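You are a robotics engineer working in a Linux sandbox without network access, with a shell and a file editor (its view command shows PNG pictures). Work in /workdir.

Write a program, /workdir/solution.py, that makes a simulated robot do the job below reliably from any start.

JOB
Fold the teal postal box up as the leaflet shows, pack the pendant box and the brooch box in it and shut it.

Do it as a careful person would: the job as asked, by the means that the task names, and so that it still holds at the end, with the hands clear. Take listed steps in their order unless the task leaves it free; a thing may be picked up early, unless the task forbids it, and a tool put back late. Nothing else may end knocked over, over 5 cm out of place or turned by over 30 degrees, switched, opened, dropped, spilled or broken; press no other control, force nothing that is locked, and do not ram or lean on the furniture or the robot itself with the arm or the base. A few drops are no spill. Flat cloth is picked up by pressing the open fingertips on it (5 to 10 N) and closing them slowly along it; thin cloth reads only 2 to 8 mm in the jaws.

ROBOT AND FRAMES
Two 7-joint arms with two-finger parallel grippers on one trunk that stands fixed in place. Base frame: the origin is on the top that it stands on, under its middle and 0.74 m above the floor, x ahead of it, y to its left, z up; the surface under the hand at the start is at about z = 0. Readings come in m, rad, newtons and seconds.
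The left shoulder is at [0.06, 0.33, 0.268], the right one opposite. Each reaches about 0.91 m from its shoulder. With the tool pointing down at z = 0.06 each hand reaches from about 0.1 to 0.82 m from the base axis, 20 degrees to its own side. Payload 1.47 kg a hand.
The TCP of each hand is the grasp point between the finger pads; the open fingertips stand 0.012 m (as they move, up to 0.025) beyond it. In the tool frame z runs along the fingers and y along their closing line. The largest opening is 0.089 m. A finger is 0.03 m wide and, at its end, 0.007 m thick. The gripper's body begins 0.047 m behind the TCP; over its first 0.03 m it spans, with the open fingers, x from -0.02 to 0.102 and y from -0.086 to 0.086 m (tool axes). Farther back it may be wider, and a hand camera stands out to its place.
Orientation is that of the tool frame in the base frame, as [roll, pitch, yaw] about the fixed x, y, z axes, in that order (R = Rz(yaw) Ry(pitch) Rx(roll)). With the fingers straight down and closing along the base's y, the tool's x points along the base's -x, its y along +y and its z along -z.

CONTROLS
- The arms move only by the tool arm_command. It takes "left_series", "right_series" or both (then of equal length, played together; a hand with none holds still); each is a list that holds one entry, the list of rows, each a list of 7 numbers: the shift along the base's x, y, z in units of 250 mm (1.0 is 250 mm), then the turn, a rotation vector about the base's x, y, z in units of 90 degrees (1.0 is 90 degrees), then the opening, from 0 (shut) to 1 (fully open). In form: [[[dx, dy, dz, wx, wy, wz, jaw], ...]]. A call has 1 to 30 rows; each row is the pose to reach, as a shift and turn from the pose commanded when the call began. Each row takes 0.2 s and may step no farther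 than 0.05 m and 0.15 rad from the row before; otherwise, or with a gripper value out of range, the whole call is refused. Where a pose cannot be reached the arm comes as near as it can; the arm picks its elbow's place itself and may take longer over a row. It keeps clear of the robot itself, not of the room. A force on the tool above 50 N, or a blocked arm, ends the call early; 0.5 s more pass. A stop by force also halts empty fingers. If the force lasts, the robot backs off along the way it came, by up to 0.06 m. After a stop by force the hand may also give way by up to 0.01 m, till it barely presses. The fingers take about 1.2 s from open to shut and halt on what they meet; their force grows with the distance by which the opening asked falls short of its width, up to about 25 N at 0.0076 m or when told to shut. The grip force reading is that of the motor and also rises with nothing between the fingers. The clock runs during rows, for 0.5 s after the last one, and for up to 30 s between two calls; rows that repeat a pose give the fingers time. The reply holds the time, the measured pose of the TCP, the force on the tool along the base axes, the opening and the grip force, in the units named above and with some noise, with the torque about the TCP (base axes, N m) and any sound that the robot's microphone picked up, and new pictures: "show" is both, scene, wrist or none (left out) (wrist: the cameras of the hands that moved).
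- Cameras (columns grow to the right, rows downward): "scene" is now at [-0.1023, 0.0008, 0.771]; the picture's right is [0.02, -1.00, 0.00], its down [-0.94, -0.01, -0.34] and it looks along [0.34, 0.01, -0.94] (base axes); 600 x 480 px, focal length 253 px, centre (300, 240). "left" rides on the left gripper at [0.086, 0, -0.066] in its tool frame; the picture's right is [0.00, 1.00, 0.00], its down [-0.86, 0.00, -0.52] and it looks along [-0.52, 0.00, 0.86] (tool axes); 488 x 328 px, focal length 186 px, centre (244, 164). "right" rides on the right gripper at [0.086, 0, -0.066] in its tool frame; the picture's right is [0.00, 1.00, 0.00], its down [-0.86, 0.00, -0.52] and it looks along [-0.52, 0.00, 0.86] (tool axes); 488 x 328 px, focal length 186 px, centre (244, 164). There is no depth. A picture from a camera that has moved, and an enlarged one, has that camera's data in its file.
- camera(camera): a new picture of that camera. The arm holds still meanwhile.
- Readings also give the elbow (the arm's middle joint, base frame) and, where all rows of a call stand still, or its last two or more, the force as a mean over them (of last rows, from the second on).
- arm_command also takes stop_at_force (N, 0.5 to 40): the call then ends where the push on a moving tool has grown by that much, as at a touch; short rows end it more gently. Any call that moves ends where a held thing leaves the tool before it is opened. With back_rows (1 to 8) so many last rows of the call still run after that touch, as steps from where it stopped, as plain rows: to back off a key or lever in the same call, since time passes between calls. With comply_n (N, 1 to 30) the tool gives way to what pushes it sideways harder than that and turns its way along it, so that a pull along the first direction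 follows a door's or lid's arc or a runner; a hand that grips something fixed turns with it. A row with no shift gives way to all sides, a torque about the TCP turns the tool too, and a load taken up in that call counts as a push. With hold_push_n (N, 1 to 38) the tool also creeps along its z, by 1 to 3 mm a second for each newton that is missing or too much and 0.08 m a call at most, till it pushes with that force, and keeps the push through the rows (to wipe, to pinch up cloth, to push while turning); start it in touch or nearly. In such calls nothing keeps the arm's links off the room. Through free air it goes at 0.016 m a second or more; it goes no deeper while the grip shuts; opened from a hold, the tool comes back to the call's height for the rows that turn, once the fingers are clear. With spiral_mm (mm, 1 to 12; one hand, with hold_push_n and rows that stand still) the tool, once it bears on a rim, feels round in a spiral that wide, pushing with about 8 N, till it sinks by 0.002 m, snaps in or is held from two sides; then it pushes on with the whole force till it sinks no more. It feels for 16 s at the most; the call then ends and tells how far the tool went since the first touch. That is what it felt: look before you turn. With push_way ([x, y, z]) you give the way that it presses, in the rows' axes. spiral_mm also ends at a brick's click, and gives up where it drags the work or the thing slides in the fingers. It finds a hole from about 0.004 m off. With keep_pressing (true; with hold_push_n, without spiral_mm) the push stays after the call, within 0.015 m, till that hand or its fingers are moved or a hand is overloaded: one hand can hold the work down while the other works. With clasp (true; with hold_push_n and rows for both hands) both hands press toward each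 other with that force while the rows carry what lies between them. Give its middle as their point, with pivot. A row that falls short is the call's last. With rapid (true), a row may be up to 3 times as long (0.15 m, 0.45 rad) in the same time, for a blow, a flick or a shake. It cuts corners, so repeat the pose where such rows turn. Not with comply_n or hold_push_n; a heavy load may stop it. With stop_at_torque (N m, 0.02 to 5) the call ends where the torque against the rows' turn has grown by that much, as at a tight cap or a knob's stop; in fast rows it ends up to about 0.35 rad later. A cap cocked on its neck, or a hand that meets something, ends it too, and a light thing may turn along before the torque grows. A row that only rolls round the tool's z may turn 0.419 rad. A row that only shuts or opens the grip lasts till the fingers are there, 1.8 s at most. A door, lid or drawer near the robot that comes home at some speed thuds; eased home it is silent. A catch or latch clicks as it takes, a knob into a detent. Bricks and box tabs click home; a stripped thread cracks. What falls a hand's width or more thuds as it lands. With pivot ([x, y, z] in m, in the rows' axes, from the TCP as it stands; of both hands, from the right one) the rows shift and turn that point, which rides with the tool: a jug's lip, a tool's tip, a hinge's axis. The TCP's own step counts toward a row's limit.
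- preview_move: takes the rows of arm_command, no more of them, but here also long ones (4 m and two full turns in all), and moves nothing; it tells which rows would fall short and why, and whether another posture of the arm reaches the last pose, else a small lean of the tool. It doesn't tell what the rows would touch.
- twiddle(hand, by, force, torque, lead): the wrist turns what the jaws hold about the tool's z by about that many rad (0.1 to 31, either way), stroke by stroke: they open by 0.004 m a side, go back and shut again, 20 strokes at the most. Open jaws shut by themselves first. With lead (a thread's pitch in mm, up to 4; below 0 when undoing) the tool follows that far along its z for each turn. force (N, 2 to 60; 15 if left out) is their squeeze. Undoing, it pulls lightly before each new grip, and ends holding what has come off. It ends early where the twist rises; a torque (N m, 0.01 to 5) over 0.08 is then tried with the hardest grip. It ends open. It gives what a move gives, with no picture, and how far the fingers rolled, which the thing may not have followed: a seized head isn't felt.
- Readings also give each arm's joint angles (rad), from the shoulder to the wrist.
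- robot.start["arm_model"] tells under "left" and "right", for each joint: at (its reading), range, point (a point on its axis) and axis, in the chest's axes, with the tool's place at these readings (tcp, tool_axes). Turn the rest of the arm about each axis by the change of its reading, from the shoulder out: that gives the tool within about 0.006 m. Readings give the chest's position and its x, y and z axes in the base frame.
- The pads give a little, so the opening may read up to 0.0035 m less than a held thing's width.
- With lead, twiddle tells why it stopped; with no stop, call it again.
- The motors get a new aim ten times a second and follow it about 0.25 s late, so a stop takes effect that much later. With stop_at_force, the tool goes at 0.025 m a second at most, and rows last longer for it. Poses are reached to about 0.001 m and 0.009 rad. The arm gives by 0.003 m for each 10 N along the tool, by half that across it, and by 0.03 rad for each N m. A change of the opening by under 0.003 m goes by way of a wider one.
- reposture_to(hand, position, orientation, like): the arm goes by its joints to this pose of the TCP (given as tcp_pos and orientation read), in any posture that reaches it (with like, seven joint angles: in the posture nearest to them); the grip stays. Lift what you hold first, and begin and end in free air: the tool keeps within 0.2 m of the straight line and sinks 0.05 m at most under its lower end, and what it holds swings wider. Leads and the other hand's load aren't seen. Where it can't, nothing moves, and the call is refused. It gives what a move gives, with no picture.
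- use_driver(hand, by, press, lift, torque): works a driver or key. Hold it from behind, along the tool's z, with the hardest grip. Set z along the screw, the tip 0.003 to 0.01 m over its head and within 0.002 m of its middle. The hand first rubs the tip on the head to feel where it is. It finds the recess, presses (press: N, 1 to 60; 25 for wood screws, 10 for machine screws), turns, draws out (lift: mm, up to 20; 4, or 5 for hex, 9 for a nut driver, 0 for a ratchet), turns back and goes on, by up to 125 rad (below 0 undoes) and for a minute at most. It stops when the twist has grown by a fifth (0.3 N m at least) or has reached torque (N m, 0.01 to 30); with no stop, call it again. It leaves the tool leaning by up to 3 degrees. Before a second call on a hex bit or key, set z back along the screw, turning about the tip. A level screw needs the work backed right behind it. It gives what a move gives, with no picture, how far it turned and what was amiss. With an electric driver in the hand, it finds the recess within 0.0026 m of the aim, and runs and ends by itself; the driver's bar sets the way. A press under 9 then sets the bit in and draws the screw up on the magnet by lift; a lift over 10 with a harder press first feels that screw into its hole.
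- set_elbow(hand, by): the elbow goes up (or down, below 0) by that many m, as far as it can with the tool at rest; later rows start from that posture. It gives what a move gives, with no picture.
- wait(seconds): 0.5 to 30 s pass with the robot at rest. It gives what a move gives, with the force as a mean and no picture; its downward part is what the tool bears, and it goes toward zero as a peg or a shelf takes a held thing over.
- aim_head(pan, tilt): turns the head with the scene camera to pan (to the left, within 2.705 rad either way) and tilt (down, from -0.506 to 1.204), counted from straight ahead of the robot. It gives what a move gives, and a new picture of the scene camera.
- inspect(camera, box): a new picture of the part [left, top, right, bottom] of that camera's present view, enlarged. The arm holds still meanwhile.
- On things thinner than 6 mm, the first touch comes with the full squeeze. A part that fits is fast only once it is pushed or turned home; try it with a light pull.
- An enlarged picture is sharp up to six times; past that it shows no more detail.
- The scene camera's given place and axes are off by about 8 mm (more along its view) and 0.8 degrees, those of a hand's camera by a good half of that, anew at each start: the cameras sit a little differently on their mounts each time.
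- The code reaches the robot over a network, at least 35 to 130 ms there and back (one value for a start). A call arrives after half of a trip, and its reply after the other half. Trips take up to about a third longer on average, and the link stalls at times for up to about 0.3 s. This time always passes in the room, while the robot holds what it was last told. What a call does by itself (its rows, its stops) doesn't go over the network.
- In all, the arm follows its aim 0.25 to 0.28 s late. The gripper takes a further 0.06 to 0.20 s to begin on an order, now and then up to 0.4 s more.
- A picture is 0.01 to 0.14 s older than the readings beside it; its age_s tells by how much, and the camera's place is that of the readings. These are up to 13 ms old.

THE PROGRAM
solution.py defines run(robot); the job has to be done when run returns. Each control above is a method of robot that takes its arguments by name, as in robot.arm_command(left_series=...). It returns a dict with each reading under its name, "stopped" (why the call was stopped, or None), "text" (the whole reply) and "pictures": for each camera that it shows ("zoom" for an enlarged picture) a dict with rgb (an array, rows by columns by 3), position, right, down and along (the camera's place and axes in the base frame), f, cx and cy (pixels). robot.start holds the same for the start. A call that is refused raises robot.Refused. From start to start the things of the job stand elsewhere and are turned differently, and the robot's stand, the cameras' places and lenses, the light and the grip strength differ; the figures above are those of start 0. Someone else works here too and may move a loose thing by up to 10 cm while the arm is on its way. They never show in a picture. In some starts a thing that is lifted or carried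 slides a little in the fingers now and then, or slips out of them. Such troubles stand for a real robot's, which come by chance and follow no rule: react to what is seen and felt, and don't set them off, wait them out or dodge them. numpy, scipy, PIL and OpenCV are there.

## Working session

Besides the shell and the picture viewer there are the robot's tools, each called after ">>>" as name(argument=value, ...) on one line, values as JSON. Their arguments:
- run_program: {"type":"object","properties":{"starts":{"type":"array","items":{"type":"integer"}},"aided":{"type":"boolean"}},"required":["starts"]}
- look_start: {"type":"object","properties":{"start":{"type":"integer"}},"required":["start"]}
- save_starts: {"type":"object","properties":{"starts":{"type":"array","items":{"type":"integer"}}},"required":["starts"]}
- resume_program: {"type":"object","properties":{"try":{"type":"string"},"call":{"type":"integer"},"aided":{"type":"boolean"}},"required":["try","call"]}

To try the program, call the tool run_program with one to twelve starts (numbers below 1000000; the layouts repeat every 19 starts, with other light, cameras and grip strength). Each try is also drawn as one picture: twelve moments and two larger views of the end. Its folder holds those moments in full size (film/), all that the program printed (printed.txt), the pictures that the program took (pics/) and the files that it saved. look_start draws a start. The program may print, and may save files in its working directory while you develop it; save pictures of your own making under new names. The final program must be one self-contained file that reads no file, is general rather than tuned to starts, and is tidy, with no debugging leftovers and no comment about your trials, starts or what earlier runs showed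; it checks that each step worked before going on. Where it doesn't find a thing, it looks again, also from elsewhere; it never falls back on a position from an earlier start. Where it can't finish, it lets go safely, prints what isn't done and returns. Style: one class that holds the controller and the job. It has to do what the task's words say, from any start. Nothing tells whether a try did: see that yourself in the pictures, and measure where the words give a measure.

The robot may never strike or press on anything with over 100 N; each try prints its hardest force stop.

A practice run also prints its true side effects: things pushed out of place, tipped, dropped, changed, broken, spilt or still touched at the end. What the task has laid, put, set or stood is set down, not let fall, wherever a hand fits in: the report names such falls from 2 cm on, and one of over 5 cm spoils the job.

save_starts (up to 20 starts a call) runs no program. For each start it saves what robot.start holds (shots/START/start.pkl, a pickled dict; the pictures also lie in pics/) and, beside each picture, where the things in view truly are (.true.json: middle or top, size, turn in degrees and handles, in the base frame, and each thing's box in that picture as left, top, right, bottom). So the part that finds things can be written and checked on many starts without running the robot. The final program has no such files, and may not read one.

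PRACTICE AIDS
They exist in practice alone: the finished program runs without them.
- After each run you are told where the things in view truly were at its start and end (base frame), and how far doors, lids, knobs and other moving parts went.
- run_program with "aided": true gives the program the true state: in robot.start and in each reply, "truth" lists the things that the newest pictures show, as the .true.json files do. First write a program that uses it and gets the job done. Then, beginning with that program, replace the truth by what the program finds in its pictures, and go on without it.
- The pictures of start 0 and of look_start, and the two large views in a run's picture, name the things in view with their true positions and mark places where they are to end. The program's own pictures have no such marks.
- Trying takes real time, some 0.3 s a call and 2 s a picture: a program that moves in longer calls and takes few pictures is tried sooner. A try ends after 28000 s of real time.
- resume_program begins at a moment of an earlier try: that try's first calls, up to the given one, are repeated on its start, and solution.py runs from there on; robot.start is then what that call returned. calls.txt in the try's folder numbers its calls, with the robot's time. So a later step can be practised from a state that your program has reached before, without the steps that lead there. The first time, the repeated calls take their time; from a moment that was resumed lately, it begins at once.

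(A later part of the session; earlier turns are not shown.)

```bash
cd /workdir; md5sum solution.py old/final_102.py; ls runs/103_start660 runs/103_start660/pics; cat runs/103_start660/printed.txt | head -60; cat runs/103_start660/calls.txt | head -60; cat leaf_gap.py; wc -l src/*
```

```text
2f4e7733b51249bd0525f6fb1872cccf  solution.py
2f4e7733b51249bd0525f6fb1872cccf  old/final_102.py
runs/103_start660:
calls.txt
film
film.png
pics
printed.txt
solution.py

runs/103_start660/pics:
000_left.json
000_left.png
000_right.json
000_right.png
000_scene.json
000_scene.png
001_scene.json
001_scene.png
008_scene.json
008_scene.png
013_left.json
013_left.png
017_left.json
017_left.png
022_left.json
022_left.png
029_right.json
029_right.png
036_right.json
036_right.png
041_right.json
041_right.png
049_scene.json
049_scene.png
050_scene.json
050_scene.png
051_scene.json
051_scene.png
052_scene.json
052_scene.png
053_scene.json
053_scene.png
054_scene.json
054_scene.png
055_scene.json
055_scene.png
056_left.json
056_left.png
057_right.json
057_right.png
058_scene.json
058_scene.png
059_scene.json
059_scene.png
060_scene.json
060_scene.png
061_scene.json
061_scene.png
062_scene.json
062_scene.png
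063_scene.json
063_scene.png
064_scene.json
064_scene.png
065_scene.json
065_scene.png
066_scene.json
066_scene.png
067_scene.json
067_scene.png
068_scene.json
068_scene.png
069_scene.json
069_scene.png
070_scene.json
070_scene.png
071_scene.json
071_scene.png
072_scene.json
072_scene.png
073_scene.json
073_scene.png
074_scene.json
074_scene.png
075_scene.json
075_scene.png
076_scene.json
076_scene.png
077_scene.json
077_scene.png
078_scene.json
078_scene.png
079_scene.json
079_scene.png
080_scene.json
080_scene.png
081_scene.json
081_scene.png
082_scene.json
082_scene.png
083_scene.json
083_scene.png
084_scene.json
084_scene.png
085_scene.json
085_scene.png
086_scene.json
086_scene.png
087_scene.json
087_scene.png
088_scene.json
088_scene.png
089_scene.json
089_scene.png
090_scene.json
090_scene.png
091_scene.json
091_scene.png
092_scene.json
092_scene.png
093_scene.json
093_scene.png
094_scene.json
094_scene.png
095_scene.json
095_scene.png
096_scene.json
096_scene.png
097_scene.json
097_scene.png
098_scene.json
098_scene.png
099_scene.json
099_scene.png
100_scene.json
100_scene.png
101_scene.json
101_scene.png
102_scene.json
102_scene.png
103_scene.json
103_scene.png
104_scene.json
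104_scene.png
105_scene.json
105_scene.png
106_scene.json
106_scene.png
107_scene.json
107_scene.png
108_scene.json
108_scene.png
109_scene.json
109_scene.png
110_scene.json
110_scene.png
111_scene.json
111_scene.png
112_scene.json
112_scene.png
113_scene.json
113_scene.png
114_scene.json
114_scene.png
115_scene.json
115_scene.png
116_scene.json
116_scene.png
117_scene.json
117_scene.png
118_scene.json
118_scene.png
119_scene.json
119_scene.png
120_scene.json
120_scene.png
121_scene.json
121_scene.png
122_scene.json
122_scene.png
123_scene.json
123_scene.png
124_scene.json
124_scene.png
125_scene.json
125_scene.png
126_scene.json
126_scene.png
127_scene.json
127_scene.png
128_scene.json
128_scene.png
129_scene.json
129_scene.png
130_scene.json
130_scene.png
131_scene.json
131_scene.png
132_scene.json
132_scene.png
133_scene.json
133_scene.png
134_scene.json
134_scene.png
135_scene.json
135_scene.png
136_scene.json
136_scene.png
137_scene.json
137_scene.png
138_scene.json
138_scene.png
139_scene.json
139_scene.png
140_scene.json
140_scene.png
141_scene.json
141_scene.png
142_scene.json
142_scene.png
143_scene.json
143_scene.png
144_scene.json
144_scene.png
145_scene.json
145_scene.png
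146_scene.json
146_scene.png
147_scene.json
147_scene.png
148_scene.json
148_scene.png
149_scene.json
149_scene.png
150_scene.json
150_scene.png
151_scene.json
151_scene.png
152_scene.json
152_scene.png
153_scene.json
153_scene.png
154_scene.json
154_scene.png
155_scene.json
155_scene.png
156_scene.json
156_scene.png
157_scene.json
157_scene.png
158_scene.json
158_scene.png
159_scene.json
159_scene.png
160_scene.json
160_scene.png
161_scene.json
161_scene.png
162_scene.json
162_scene.png
163_scene.json
163_scene.png
164_scene.json
164_scene.png
165_scene.json
165_scene.png
166_scene.json
166_scene.png
167_scene.json
167_scene.png
168_scene.json
168_scene.png
169_scene.json
169_scene.png
170_scene.json
170_scene.png
171_scene.json
171_scene.png
172_scene.json
172_scene.png
173_scene.json
173_scene.png
174_scene.json
174_scene.png
175_scene.json
175_scene.png
176_scene.json
176_scene.png
177_scene.json
177_scene.png
178_scene.json
178_scene.png
179_scene.json
179_scene.png
180_scene.json
180_scene.png
181_scene.json
181_scene.png
182_scene.json
182_scene.png
183_scene.json
183_scene.png
184_scene.json
184_scene.png
185_scene.json
185_scene.png
186_scene.json
186_scene.png
187_scene.json
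187_scene.png
188_scene.json
188_scene.png
189_scene.json
189_scene.png
190_scene.json
190_scene.png
191_scene.json
191_scene.png
192_scene.json
192_scene.png
193_scene.json
193_scene.png
194_scene.json
194_scene.png
195_scene.json
195_scene.png
196_scene.json
196_scene.png
197_scene.json
197_scene.png
198_scene.json
198_scene.png
199_scene.json
199_scene.png
200_scene.json
200_scene.png
201_scene.json
201_scene.png
202_scene.json
202_scene.png
203_scene.json
203_scene.png
204_scene.json
204_scene.png
  setback: no hand can take the pendant box where it is to go
  setback: no hand can take the pendant box where it is to go
  setback: no hand can take the pendant box where it is to go
  setback: no hand can take the pendant box where it is to go
  setback: no hand can take the brooch box where it is to go
  setback: no hand can take the brooch box where it is to go
  setback: no hand can take the brooch box where it is to go
  setback: no hand can take the brooch box where it is to go
  setback: no hand can take the pendant box where it is to go
  setback: no hand can take the pendant box where it is to go
  setback: no hand can take the pendant box where it is to go
  setback: no hand can take the pendant box where it is to go
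  setback: no hand can take the brooch box where it is to go
  setback: no hand can take the brooch box where it is to go
  setback: no hand can take the brooch box where it is to go
  setback: no hand can take the brooch box where it is to go
  setback: there is no place where the next step can be done
  setback: no hand can take the pendant box where it is to go
  setback: no hand can take the pendant box where it is to go
  setback: no hand can take the pendant box where it is to go
  setback: no hand can take the pendant box where it is to go
  setback: no hand can take the brooch box where it is to go
  setback: no hand can take the brooch box where it is to go
  setback: no hand can take the brooch box where it is to go
  setback: no hand can take the brooch box where it is to go
  setback: there is no place where the next step can be done
  setback: no hand can take the pendant box where it is to go
  setback: no hand can take the pendant box where it is to go
  setback: no hand can take the pendant box where it is to go
  setback: no hand can take the pendant box where it is to go
  setback: no hand can take the brooch box where it is to go
  setback: no hand can take the brooch box where it is to go
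  setback: no hand can take the brooch box where it is to go
  setback: no hand can take the brooch box where it is to go
  setback: there is no place where the next step can be done
  setback: no hand can take the pendant box where it is to go
  setback: no hand can take the pendant box where it is to go
  setback: no hand can take the pendant box where it is to go
  setback: no hand can take the pendant box where it is to go
  setback: no hand can take the brooch box where it is to go
  setback: no hand can take the brooch box where it is to go
  setback: no hand can take the brooch box where it is to go
  setback: no hand can take the brooch box where it is to go
  setback: there is no place where the next step can be done
  setback: no hand can take the pendant box where it is to go
  setback: no hand can take the pendant box where it is to go
  setback: no hand can take the pendant box where it is to go
  setback: no hand can take the pendant box where it is to go
  setback: no hand can take the brooch box where it is to go
  setback: no hand can take the brooch box where it is to go
  setback: no hand can take the brooch box where it is to go
  setback: no hand can take the brooch box where it is to go
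  setback: there is no place where the next step can be done
  setback: no hand can take the pendant box where it is to go
  setback: no hand can take the pendant box where it is to go
  setback: no hand can take the pendant box where it is to go
  setback: no hand can take the pendant box where it is to go
  setback: no hand can take the brooch box where it is to go
  setback: no hand can take the brooch box where it is to go
  setback: no hand can take the brooch box where it is to go
1 1.2 s aim_head
2 26.6 s reposture_to
3 28.7 s reposture_to
4 30.9 s reposture_to
5 33.0 s reposture_to
6 33.1 s camera
7 35.4 s reposture_to
8 37.4 s reposture_to
9 38.2 s reposture_to
10 38.2 s camera
11 40.4 s reposture_to
12 42.3 s reposture_to
13 43.1 s reposture_to
14 43.2 s camera
15 45.3 s reposture_to
16 47.3 s reposture_to
17 48.1 s reposture_to
18 48.2 s camera
19 50.0 s reposture_to
20 52.3 s reposture_to
21 54.5 s reposture_to
22 55.5 s reposture_to
23 55.6 s camera
24 57.3 s reposture_to
25 59.0 s reposture_to
26 61.3 s reposture_to
27 63.5 s reposture_to
28 65.8 s reposture_to
29 65.8 s camera
30 67.3 s reposture_to
31 69.2 s reposture_to
32 71.2 s reposture_to
33 71.3 s camera
34 73.4 s reposture_to
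35 75.3 s reposture_to
36 76.8 s reposture_to
37 78.5 s reposture_to
38 79.8 s reposture_to
39 79.9 s camera
40 87.7 s camera
41 98.2 s camera
42 110.1 s camera
43 121.7 s camera
44 129.7 s camera
45 130.9 s aim_head
46 131.1 s camera
47 131.3 s camera
48 139.8 s camera
49 150.7 s camera
50 161.5 s camera
51 175.6 s camera
52 197.4 s camera
53 208.8 s camera
54 218.5 s camera
55 226.7 s camera
56 236.5 s camera
57 248.7 s camera
58 260.1 s camera
59 272.1 s camera
60 284.1 s camera
from dev import *
import cv2
S=load()
def pic(r,n):
    m=json.load(open(f'runs/{r}/pics/{n}.json')); m['rgb']=cv2.imread(f'runs/{r}/pics/{n}.png')[...,::-1]; return m
ims=[]
for r,n,a,b,end in (('100_start611',611,'180','189',None),('101_start622',622,'146','156',None)):
    g=S['BoxFolder'](Fake(n)); T=truth(n)['postal box leaflet']
    yaw=T['yaw']; true=np.r_[np.array(T['centre'][:2])*1000-S['ray'](yaw+90)*96.5,yaw]
    for _ in range(2):
        vs=[g.see('scene',pic(r,k)) for k in('000_scene','001_scene')]; g.find_table(vs)
    fits=[g.refine(S['BOX'],vs,p) for p in g.guesses(S['BOX'],vs)]
    g.refine(S['BOX'],vs,max(fits,key=S['QUALITY']).pose,cameras=['scene']); g.find(S['BOX'],vs)
    print(n,'size',T.get('size'),'box',g.pose,'leaflet q',g.find_leaflet(vs),g.leaflet,'true',true)
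    est=g.leaflet.copy(); g.folds['left side']=88
    g.balls_now=lambda h:np.array([[0,0,-500,1.]])
    for k in (a,b):
        v=g.see('scene',pic(r,k+'_scene')); g.leaflet=est
        m=g.masked(v,S['BOX'])
        f=max([g.refine(S['BOX'],[m],p) for p in g.guesses(S['BOX'],[m])],key=S['QUALITY'])
        pts=S['place'](g.rim(S['BOX']),f.pose); d1=g.leaflet_distance(pts).min(); g.leaflet=true; d2=g.leaflet_distance(pts).min()
        print('  ',k,round(f.quality,2),f.pose,'gap to est',round(d1),'to true',round(d2))
        im=cv2.resize(np.ascontiguousarray(pic(r,k+'_scene')['rgb']),None,fx=3,fy=3,interpolation=cv2.INTER_CUBIC)
        for p in g.project(v,pts): cv2.circle(im,tuple(int(x) for x in p*3+1),1,(255,255,0),-1)
        for pose,c in((true,(255,0,0)),(est,(0,0,255))):
            q=g.project(v,S['place'](np.array([(-210,0,0),(210,0,0),(210,193,0),(-210,193,0.)]),pose))
            cv2.polylines(im,[(q*3+1).astype(np.int32)],True,c,1)
        ims.append(im[330:830,480:1130])
sheet(ims,2)
   260 src/a_head.py
    40 src/b_class.py
   177 src/c_arms.py
    61 src/d_shape.py
   350 src/e_vision.py
   191 src/f_motion.py
   137 src/g_plan.py
   451 src/h_tasks.py
   471 src/i_job.py
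   106 src/z_dev.py
  2244 total
```

>>> save_starts(starts=[660])

```text
shots/660: start.pkl, pics/000_scene.true.json, pics/000_right.true.json, pics/000_left.true.json
```

```bash
cd /workdir; export OMP_NUM_THREADS=1; python chk_end.py 103 626=0.290,-0.116 627=0.244,-0.241 629=0.338,-0.183 630=0.304,0.230 633=0.411,0.371 636=0.246,-0.138 638=0.278,0.041 649=0.345,0.128 652=0.253,0.219 655=0.337,-0.188 660=0.236,0.261
```

```text
(no output)
```

View /workdir/pics/ends.png

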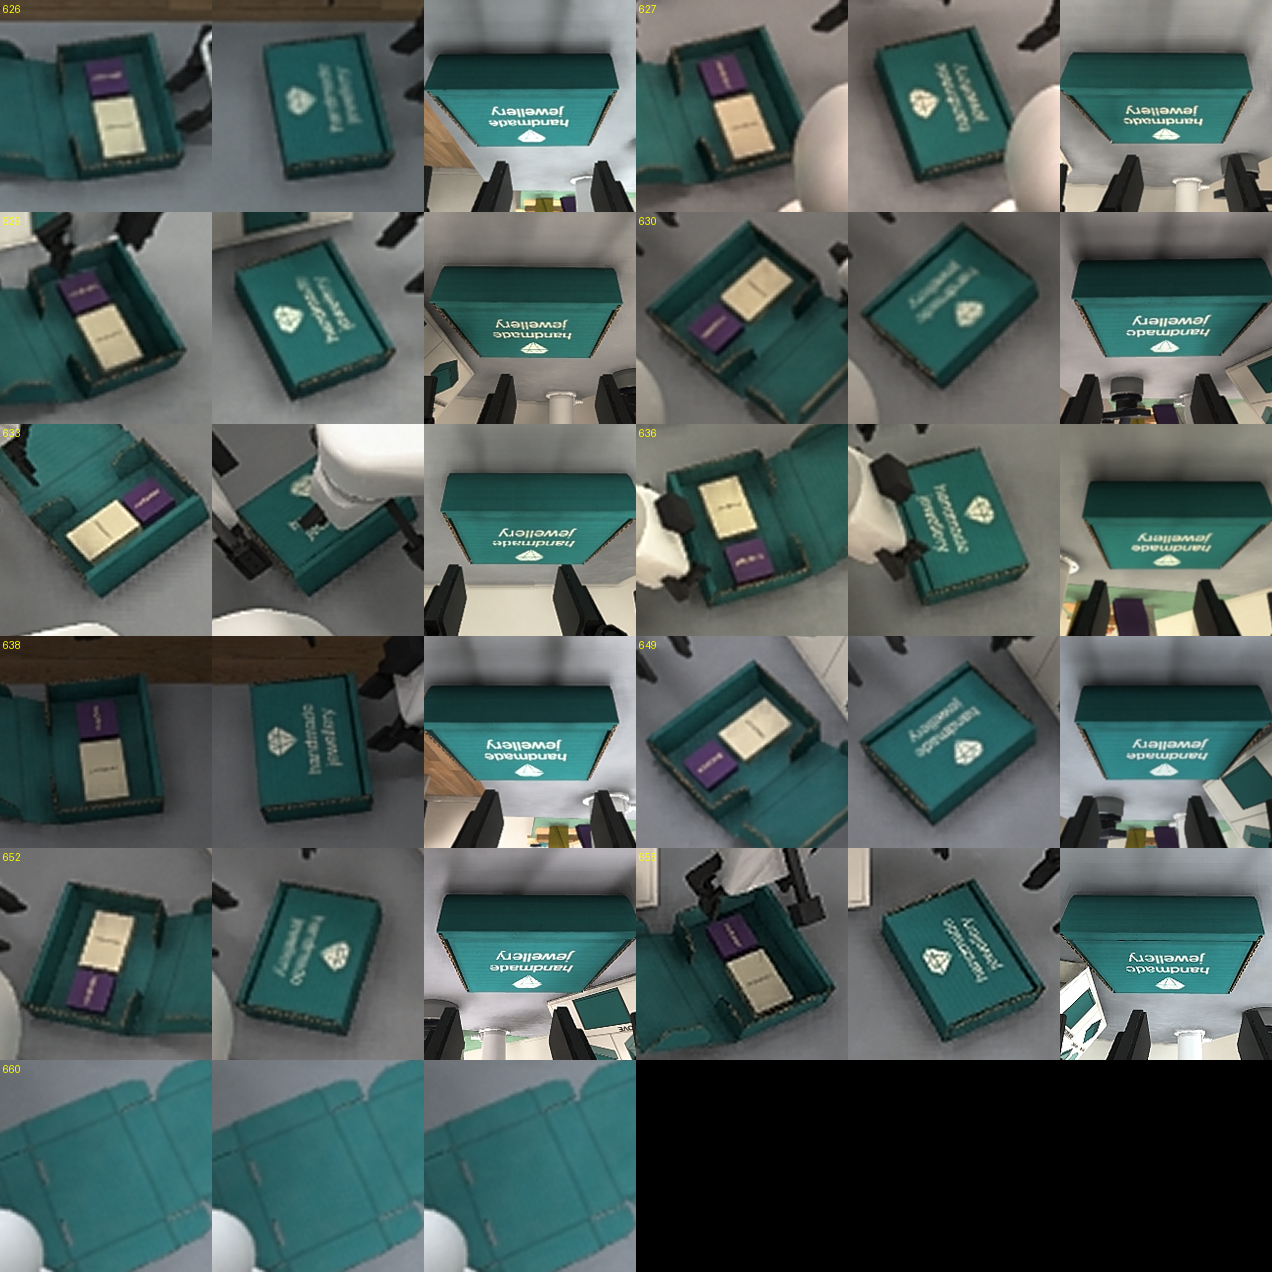

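View /workdir/runs/103_start660/pics/049_scene.png

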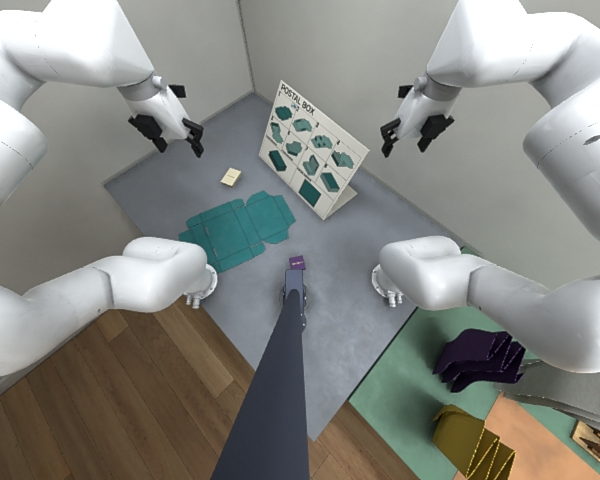

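```bash
cd /workdir; cat src/b_class.py src/e_vision.py
```

```text
class BoxFolder:
    """The controller of both arms, and the job."""

    def __init__(self, robot):
        self.robot = robot
        self.reading = robot.start
        self.arms = {hand: self.read_arm(hand) for hand in HANDS}
        self.aim = {hand: self.measured(hand) for hand in HANDS}
        self.mounts = {camera: np.zeros(6) for camera in ('scene', *HANDS)}
        self.greys = {}
        self.table = np.array([100.0, 0.0, 90.0])
        self.edge_heights = np.zeros(4)
        self.leaflet = None
        self.poses = dict.fromkeys([BOX, *ITEMS])
        self.folds = dict.fromkeys([*PANELS, 'reared'], 0.0)
        self.barred = {hand: [] for hand in HANDS}
        self.bad_places = []
        self.tries = Counter()
        self.clicks = 0
        self.stops = {hand: self.free_postures(hand) for hand in HANDS}

    @property
    def pose(self):
        return self.poses[BOX]

    def joints(self, hand):
        return np.array([self.reading[f'{hand}_joint angles']])

    def measured(self, hand):
        axes = Rotation.from_euler('xyz', self.reading[f'{hand}_orientation']).as_matrix()
        opening = np.clip(self.reading[f'{hand}_gripper_width'] * 1000, 0, OPEN)
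        tcp = np.array(self.reading[f'{hand}_tcp_pos']) * 1000
        return Way(tcp + axes[:, 2] * finger_reach(opening), axes, opening)

    def tip(self, hand):
        return local(self.measured(hand).tip, self.pose)

    def force(self, hand):
        return self.reading[f'{hand}_force'] @ spin(self.pose[2])

    # Vision

    def eye(self, view, mount=None):
        """A camera's place and axes, corrected for the way it sits on its mount."""
        mount = self.mounts[view.camera] if mount is None else mount
        return view.position + mount[3:] @ view.axes, turn(mount[:3]) @ view.axes

    def project(self, view, points, mount=None):
        position, axes = self.eye(view, mount)
        seen = (points - position) @ axes.T
        return view.centre + view.f * seen[..., :2] / np.maximum(seen[..., 2:], 1e-3)

    def rays(self, view, pixels=None):
        if pixels is None:
            pixels = np.stack(np.indices(view.shape)[::-1], -1)
        flat = (pixels - view.centre) / view.f
        rays = np.concatenate([flat, np.ones_like(flat[..., :1])], -1) @ self.eye(view)[1]
        return rays / np.linalg.norm(rays, axis=-1, keepdims=True)

    def on_table(self, view):
        """Which pixels look toward the table top."""
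        position, rays = self.eye(view)[0], self.rays(view)
        ground = position - rays * position[2] / np.minimum(rays[..., 2:], -1e-3)
        return self.beyond_edges(ground).max(-1) < -10

    @staticmethod
    def sample(image, pixels, outside=0):
        flat = np.clip(pixels, -1e4, 1e4).reshape(-1, 2)
        return ndimage.map_coordinates(image, flat.T[::-1], np.float32, order=1, cval=outside
                                       ).reshape(pixels.shape[:-1])

    def balance(self, camera, tints, levels):
        """The tint and the brightness that a camera gives the grey table top."""
        grey, brightness = self.greys.get(camera, (np.zeros(2), 120))
        for window in (0.2,) if camera in self.greys else (0.36, 0.28, 0.2):
            plain = np.abs(tints - grey).max(-1) < window
            if plain.sum() < 2000:
                return grey, brightness
            grey, brightness = np.median(tints[plain], 0), np.median(levels[plain])
        self.greys.setdefault(camera, (grey, brightness))
        return grey, brightness

    def see(self, camera, picture=None):
        """A picture as maps of the colours that matter, and of what the robot hides."""
        picture = picture or self.call('camera', camera=camera)['pictures'][camera]
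        view = View(camera, np.array(picture['position']) * 1000,
                    np.array([picture[axis] for axis in ('right', 'down', 'along')]),
                    picture['f'], np.array([picture['cx'], picture['cy']]) - 0.5,
                    picture['rgb'].shape[:2], None, None)
        position, rays = self.eye(view)[0], self.rays(view).astype(np.float32)
        balls = [ball for hand in HANDS for ball in self.balls_now(hand)]
        balls += [(MAST_SLANT * z, 0, 120 + z, 22) for z in range(0, 560, 20)]
        balls += [(x, 0, 105, 33) for x in range(-95, 60, 25)] + [(0, 0, 5, 56)]
        hidden = np.zeros(view.shape, bool)
        for *middle, radius in balls:
            middle = np.float32(middle - position)
            if middle @ middle > (radius + 15) ** 2:
                hidden |= rays @ middle > np.sqrt(middle @ middle - (radius + 2) ** 2)

        rgb = cv2.GaussianBlur(picture['rgb'].astype(np.float32), (0, 0), 0.7) + 6
        tint = np.log(rgb[..., [0, 2]] / rgb[..., 1:2])
        top = self.on_table(view) & ~hidden & (rgb.max(-1) < 255)
        grey, brightness = self.balance(camera, tint[top], rgb[top, 1])
        red, blue = np.moveaxis(tint - grey, -1, 0)
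        dark = (rgb.max(-1) < 0.3 * brightness) & (np.maximum(abs(red), abs(blue)) < 0.2)
        hidden |= ndimage.binary_dilation(ndimage.binary_opening(dark, iterations=2), iterations=3)
        soft_red, soft_blue = (cv2.GaussianBlur(part, (0, 0), 1.2) for part in (red, blue))
        pale = (np.abs(soft_red - 0.02) < 0.07) & (rgb.max(-1) < 258)
        peak = np.percentile(rgb[..., 1], 99.8)  # overexposed, cream comes out as plain white
        white = max(min(0.89 * peak, 210), brightness + 12)
        glare = np.clip((rgb[..., 1] - white) / (0.1 * peak), 0, 1)
        cream = np.clip((-blue - 0.04) / 0.13, 0, 1) * (np.abs(red - 0.03) < 0.16)
        colours = {
            BOX: np.clip((blue - red - 2 * np.abs(blue)) / 0.5 - 0.05, 0, 1),
            'pendant box': np.maximum(cream, glare),
            'brooch box': np.clip(np.minimum(red / 0.28, blue / 0.36), 0, 1),
            'drawing': np.clip(np.minimum(blue - red, -red) / 0.12 - 0.3, 0, 1),
            'shade': np.log(rgb.sum(-1)),
            'grey': pale & (np.abs(soft_blue) < 0.035),
            'beige': pale & (np.abs(soft_blue + 0.1) < 0.055),
            'green': (soft_red < -0.12) & (soft_blue < -0.15),
            'wood': (soft_red > 0.12) & (soft_blue < -0.2)}
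        return view._replace(colours={k: v.astype(np.float32) for k, v in colours.items()},
                             hidden=hidden)

    def covered(self, view, points, grow):
        """The pixels of the convex shape spanned by some points."""
        mask = np.zeros(view.shape, np.uint8)
        pixels = self.project(view, points)
        pixels = pixels[np.abs(pixels).max(1) < 1e4]
        if len(pixels) > 2:
            cv2.fillConvexPoly(mask, cv2.convexHull(pixels.round().astype(np.int32)), 1)
        return cv2.dilate(mask, np.ones((2 * grow + 1,) * 2)) > 0

    @staticmethod
    def on_leaflet(spots=((-210, 0), (210, 0), (-210, 297), (210, 297))):
        """Spots on the leaflet's sheet, else its corners, in the frame of its stand."""
        *_, height, run = LEAFLET
        return np.array(spots) @ [(1, 0, 0), np.array([0, run, height]) / np.hypot(run, height)]

    def masked(self, view, thing):
        """The view with the other known things hidden too."""
        hidden = view.hidden.copy()
        if self.leaflet is not None:
            hidden |= self.covered(view, place(self.on_leaflet(), self.leaflet), 2)
        for item in ITEMS:
            if item != thing and self.poses[item] is not None:
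                hidden |= self.covered(view, self.surface(item, self.poses[item]), 2)
        if thing != BOX and self.pose is not None:
            for name, (axes, origin) in self.frames(BOX, self.pose).items():
                points = SOLIDS[name].edges[:, :3] @ axes.T + origin
                if points[:, 2].max() > 15:
                    hidden |= self.covered(view, points, 1)
        return view._replace(hidden=hidden)

    def search(self, evidence, points, middle, spans, steps, signs=1, keep=1):
        """The pose that puts points on the best evidence in the views, and how good that is."""
        best, steps = np.array([middle], float), np.array(steps, float)
        signs = signs * np.ones(len(points))
        for _ in range(3):
            grid = itertools.product(*(step * np.arange(-(span // step), span // step + 1)
                                       for span, step in zip(spans, steps)))
            poses = (best[:, None] + list(grid)).reshape(-1, 3)
            few = slice(0, None, max(1, len(points) * len(poses) // 4_000_000))
            scores, areas = np.zeros((2, len(poses)))
            for view, image in evidence:
                distance = np.linalg.norm(view.position - best[0] * [1, 1, 0])
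                image = cv2.GaussianBlur(np.float32(image), (0, 0),
                                         0.5 + 0.4 * steps[0] * view.f / distance)
                for some in batches(len(poses)):
                    pixels = self.project(view, place(points[few], poses[some]))
                    spread = np.clip(pixels, 0, view.shape[::-1])
                    spread -= spread.mean(1, keepdims=True)
                    area = np.sqrt(np.abs(np.linalg.det(np.swapaxes(spread, 1, 2) @ spread)))
                    scores[some] += area * (self.sample(image, pixels) * signs[few]).mean(1)
                    areas[some] += area
            scores /= areas + 1e-9
            best, spans, steps = poses[np.argsort(-scores)[:keep]], 1.4 * steps, steps / 3
        return best[0], scores.max()

    def find_table(self, views):
        """The table top, and how high whatever stands beyond each of its edges."""
        cell, half = 8, 150
        ground = np.dstack([*(np.indices((2 * half + 1,) * 2)[::-1] - half) * cell,
                            np.zeros((2 * half + 1,) * 2)])
        seen, lines = dict.fromkeys(('grey', 'beige', 'green', 'wood', BOX), 0), []
        for view in views:
            pixels = self.project(view, ground)
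            shown = self.sample(view.hidden, pixels, 1) < 0.01
            seen = {colour: np.maximum(known, self.sample(view.colours[colour], pixels) * shown)
                    for colour, known in seen.items()}
            shade = cv2.GaussianBlur(self.sample(view.colours['shade'], pixels), (0, 0), 0.8)
            slope = np.stack(np.gradient(shade), -1) @ [1j, 1]
            # Squared, the slope tells which way an edge runs, whichever side is the brighter.
            lines.append(slope ** 2 / (abs(slope) ** 2 + 0.02 ** 2)
                         * ndimage.binary_erosion(shown, iterations=3))
        lines = np.take_along_axis(np.array(lines), np.abs(lines).argmax(0)[None], 0)[0]
        evidence = (0.4 * seen['grey'] - 0.2 * seen['beige'] + 2 * seen[BOX]
                    - 2 * (seen['green'] + seen['wood']))
        top = np.ones((TABLE[1] // cell + 1, TABLE[0] // cell + 1))
        rim = np.zeros_like(top)
        rim[:, [0, -1]], rim[[0, -1]] = 1, -1
        fits = []
        for yaw in range(0, 180):
            twist = cv2.getRotationMatrix2D((half, half), yaw, 1)
            edges = (lines * np.exp(-2j * np.radians(yaw))).real
            sums = sum(cv2.filter2D(cv2.warpAffine(np.float32(image), twist, image.shape), -1,
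                                    kernel / np.abs(kernel).sum(), borderType=cv2.BORDER_CONSTANT)
                       for image, kernel in ((evidence, top), (edges, rim)))
            _, score, _, spot = cv2.minMaxLoc(sums)
            fits.append((score, *(spin(yaw)[:2, :2] @ (np.array(spot) - half) * cell), yaw))
        self.table = np.array(max(fits)[1:])
        beyond = self.beyond_edges(ground)
        for edge in range(4):
            strip = (np.abs(beyond[..., edge] - 90) < 60) & (np.sort(beyond)[..., -2] < 0)
            grey, beige, bench, drop, _ = (shares[strip].sum() for shares in seen.values())
            self.edge_heights[edge] = (3000 if grey + beige >= bench + drop else
                                       250 if bench > 0.15 * drop else -1000)

    def find_leaflet(self, views):
        """Seek the leaflet's stand by the teal drawings on its sheet; gives how plain it was."""
        evidence = []
        for view in views:
            shown = ~view.hidden
            if self.pose is not None:
                shown &= ~self.covered(view, self.surface(BOX, self.pose), 1)
            evidence.append((view, (2 * view.colours['drawing'] - 1) * shown))
        spots = [(across, up) + share * ray(angle) * (half, 45) for share in (0.4, 1)
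                 for across, up, half in DRAWINGS for angle in range(0, 360, 33)]
        pose, score = self.search(evidence, self.on_leaflet(spots), self.table, (560, 560, 180),
                                  (25, 25, 8), np.repeat([1, -0.85], len(spots) // 2), 25)
        if score > 0.2:
            self.leaflet = pose
        return score

    def guesses(self, thing, views):
        """Rough poses, anywhere on the table, at which a thing covers its colour in views."""
        evidence, blobs = [], []
        points = self.surface(thing)
        for view in views:
            colour = view.colours[thing] * (self.on_table(view) | (thing == BOX))
            evidence.append((view, (2 * colour - 1) * ~view.hidden))
            solidly = ndimage.binary_opening(colour * ~view.hidden > 0.6, iterations=2)
            _, _, stats, middles = cv2.connectedComponentsWithStats(np.uint8(solidly))
            position = self.eye(view)[0]
            for area, line in zip(stats[1:, 4], self.rays(view, middles[1:])):
                reach = (points[:, 2].mean() - position[2]) / line[2]
                share = area * (reach / view.f) ** 2 / np.ptp(points[:, :2], axis=0).prod()
                blobs.append((abs(np.log(share)), position + reach * line))
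        size = np.abs(points[:, :2]).max()
        fits = [self.search(evidence, points, (*middle[:2], yaw), (0.5 * size, 0.5 * size, 45),
                            (size / 14 + 2, size / 14 + 2, 9))
                for _, middle in sorted(blobs, key=lambda blob: blob[0])[:3]
                for yaw in range(0, 360, 90)]
        return [pose for pose, score in fits if score > 0.2]

    def outline(self, view, frames):
        """Samples of a thing's edges at which its colour should begin or end in a view."""
        names = np.concatenate([[name] * len(SOLIDS[name].edges) for name in frames])
        edges = np.concatenate([SOLIDS[name].edges for name in frames])
        pixels, onward = (self.project(view, self.carried(frames, names, points))
                          for points in (edges[:, :3], edges[:, :3] + edges[:, 3:]))
        along = onward - pixels
        across = along[:, ::-1] * [1, -1] / (np.linalg.norm(along, axis=1, keepdims=True) + 1e-9)
        keep = np.flatnonzero(self.sample(view.hidden, pixels, 1) < 0.01)

        def face(shift):
            return self.shows_face(frames, self.eye(view)[0],
                                   self.rays(view, pixels[keep] + shift * across[keep]))

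        ahead, behind = face(0.6), face(-0.6)
        across[keep[behind]] *= -1
        keep = keep[ahead != behind]
        keep = keep[face(2.2)]  # slivers of a face are lost in the blur
        return names[keep], edges[keep, :3], pixels[keep], across[keep]

    @staticmethod
    def carried(frames, names, points):
        moved = np.empty_like(points)
        for name, (axes, origin) in frames.items():
            mine = names == name
            moved[mine] = points[mine] @ axes.T + origin
        return moved

    def match(self, view, thing, pixels, inward, reach):
        """How far inward the colour really begins at each sample, and how sharply."""
        shifts = np.arange(-reach - 2, reach + 2.1, 0.5)
        line = pixels[:, None] + shifts[:, None] * inward[:, None]
        profile = self.sample(view.colours[thing], line, np.nan)
        profile[self.sample(view.hidden, line) > 0] = np.nan
        rise, shifts = np.nan_to_num(profile[:, 4:] - profile[:, :-4]), shifts[2:-2]
        peak = (rise * np.exp(-0.5 * (shifts / reach) ** 2))[:, 2:-2].argmax(1) + 2
        weights = np.maximum(rise, 1e-6) ** 2 * (np.abs(shifts - shifts[peak, None]) < 1.6)
        return weights @ shifts / weights.sum(1), rise[np.arange(len(peak)), peak]

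    def refine(self, thing, views, pose, shape=None, free=(), cameras=(), reaches=(14, 7, 3, 2),
               least=25):
        """Fit a thing's pose, its free creases and some cameras' mounts to the edges in views.

        The fit's quality is the share of the edges' samples that were met, of some at least.
        """
        shape = shape or self.folds
        start = np.r_[pose, [shape[name] for name in free], np.zeros(6 * len(cameras))]
        doubt = np.r_[15, 15, 8, [8] * len(free), np.tile([0.5] * 3 + [5] * 3, len(cameras))]
        values = start.copy()
        count = 3 + len(free)

        def frames(values):
            return self.frames(thing, values[:3], {**shape, **dict(zip(free, values[3:count]))})

        def misses(values, samples):
            mounts, now = dict(zip(cameras, values[count:].reshape(-1, 6))), frames(values)
            return np.concatenate([
                ((self.project(view, self.carried(now, names, points), mounts.get(view.camera))
                  - targets) * inward).sum(1) for view, names, points, targets, inward in samples])

        for reach in reaches:
            samples, expected = [], 0
            self.mounts.update(zip(cameras, values[count:].reshape(-1, 6)))
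            for view in views:
                names, points, pixels, inward = self.outline(view, frames(values))
                shift, rise = self.match(view, thing, pixels, inward, reach)
                met, expected = rise > 0.15, expected + len(names)
                samples.append((view, names[met], points[met],
                                (pixels + shift[:, None] * inward)[met], inward[met]))
            miss = misses(values, samples)
            rates = np.stack([(misses(values + step, samples) - miss) / step.sum()
                              for step in np.diag(doubt / 100)], 1)
            step = np.zeros(len(values))
            for _ in range(8):
                weights = 0.25 / (1 + ((miss + rates @ step) * 4 / reach) ** 2)
                step = -np.linalg.solve((rates.T * weights) @ rates + np.diag(doubt ** -2.0),
                                        (rates.T * weights) @ miss + (values - start) / doubt ** 2)
            values = values + step
        self.mounts.update(zip(cameras, values[count:].reshape(-1, 6)))
        met = (np.abs(miss + rates @ step) < 0.6 * reaches[-1]).sum()
        return Fit(met / max(expected, least), values[:3],
                   {**shape, **dict(zip(free, values[3:count]))})

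    def support(self, views, pose, shape):
        """How well the views bear out the edges and the area of the box in a pose and shape."""
        frames, total = self.frames(BOX, pose, shape), 0
        for view in views:
            _, _, pixels, inward = self.outline(view, frames)
            total += (np.minimum(self.match(view, BOX, pixels, inward, 1.5)[1], 0.4) - 0.35).sum()
            area = np.any([self.covered(view, SOLIDS[name].edges[:, :3] @ axes.T + origin, 0)
                           for name, (axes, origin) in frames.items()], 0)
            total += (view.colours[BOX][area & ~view.hidden] - 0.5).sum() / 100
        return total

    def fits(self, thing, views, pose, shapes):
        """A thing fitted from a pose: the box in its likeliest shape, on its floor and reared."""
        if thing != BOX:
            close = min(np.linalg.norm(view.position - pose * [1, 1, 0]) for view in views) < 300
            return [self.refine(thing, views, pose, reaches=(14, 7, 4, 4 if close else 2),
                                least=25 if pose is self.poses[thing] else 65)]
        fits, fast = [], LOCKED if self.is_locked(self.folds) else {}
        free = [name for name in list(PANELS)[1:]
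                if name not in fast and max(shape[name] for shape in shapes) > 3]
        for reared in (0, 1) if shapes[-1]['back wall'] > 15 else (0,):
            some = [{**shape, **fast, 'reared': reared} for shape in shapes]
            near = self.refine(BOX, views, pose, some[-1]).pose
            likely = sorted(some, key=partial(self.support, views, near))[-4:]
            fits.append(max((self.refine(BOX, views, near, shape, free, least=100)
                             for shape in likely), key=lambda fit: self.support(views, *fit[1:])))
        return fits

    def find(self, thing, views, shapes=()):
        """Seek a thing where it was, else anywhere, and note what is found; whether it was."""
        views, changed = [self.masked(view, thing) for view in views], bool(shapes)
        shapes = shapes or [self.folds]
        fits = [Fit(0, None, None)]
        if self.poses[thing] is not None:
            fits += self.fits(thing, views, self.poses[thing], shapes)
        if max(fit.quality for fit in fits) < 0.6:
            fits += [fit for pose in self.guesses(thing, views)
                     for fit in self.fits(thing, views, pose, shapes)]
        best = max(fits, key=QUALITY)
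        if best.quality > 0.5:
            self.note(thing, best.pose)
            self.folds = best.shape if changed else {**self.folds, 'reared': best.shape['reared']}
        return best.quality > 0.5

    def check_on(self, item, view):
        """Seek a small box afresh if its place is in plain sight."""
        pixels = None if self.poses[item] is None else self.project(
            view, self.surface(item, self.poses[item]))
        if pixels is None or self.sample(self.masked(view, item).hidden, pixels, 1).mean() < 0.2:
            self.find(item, [view])
```

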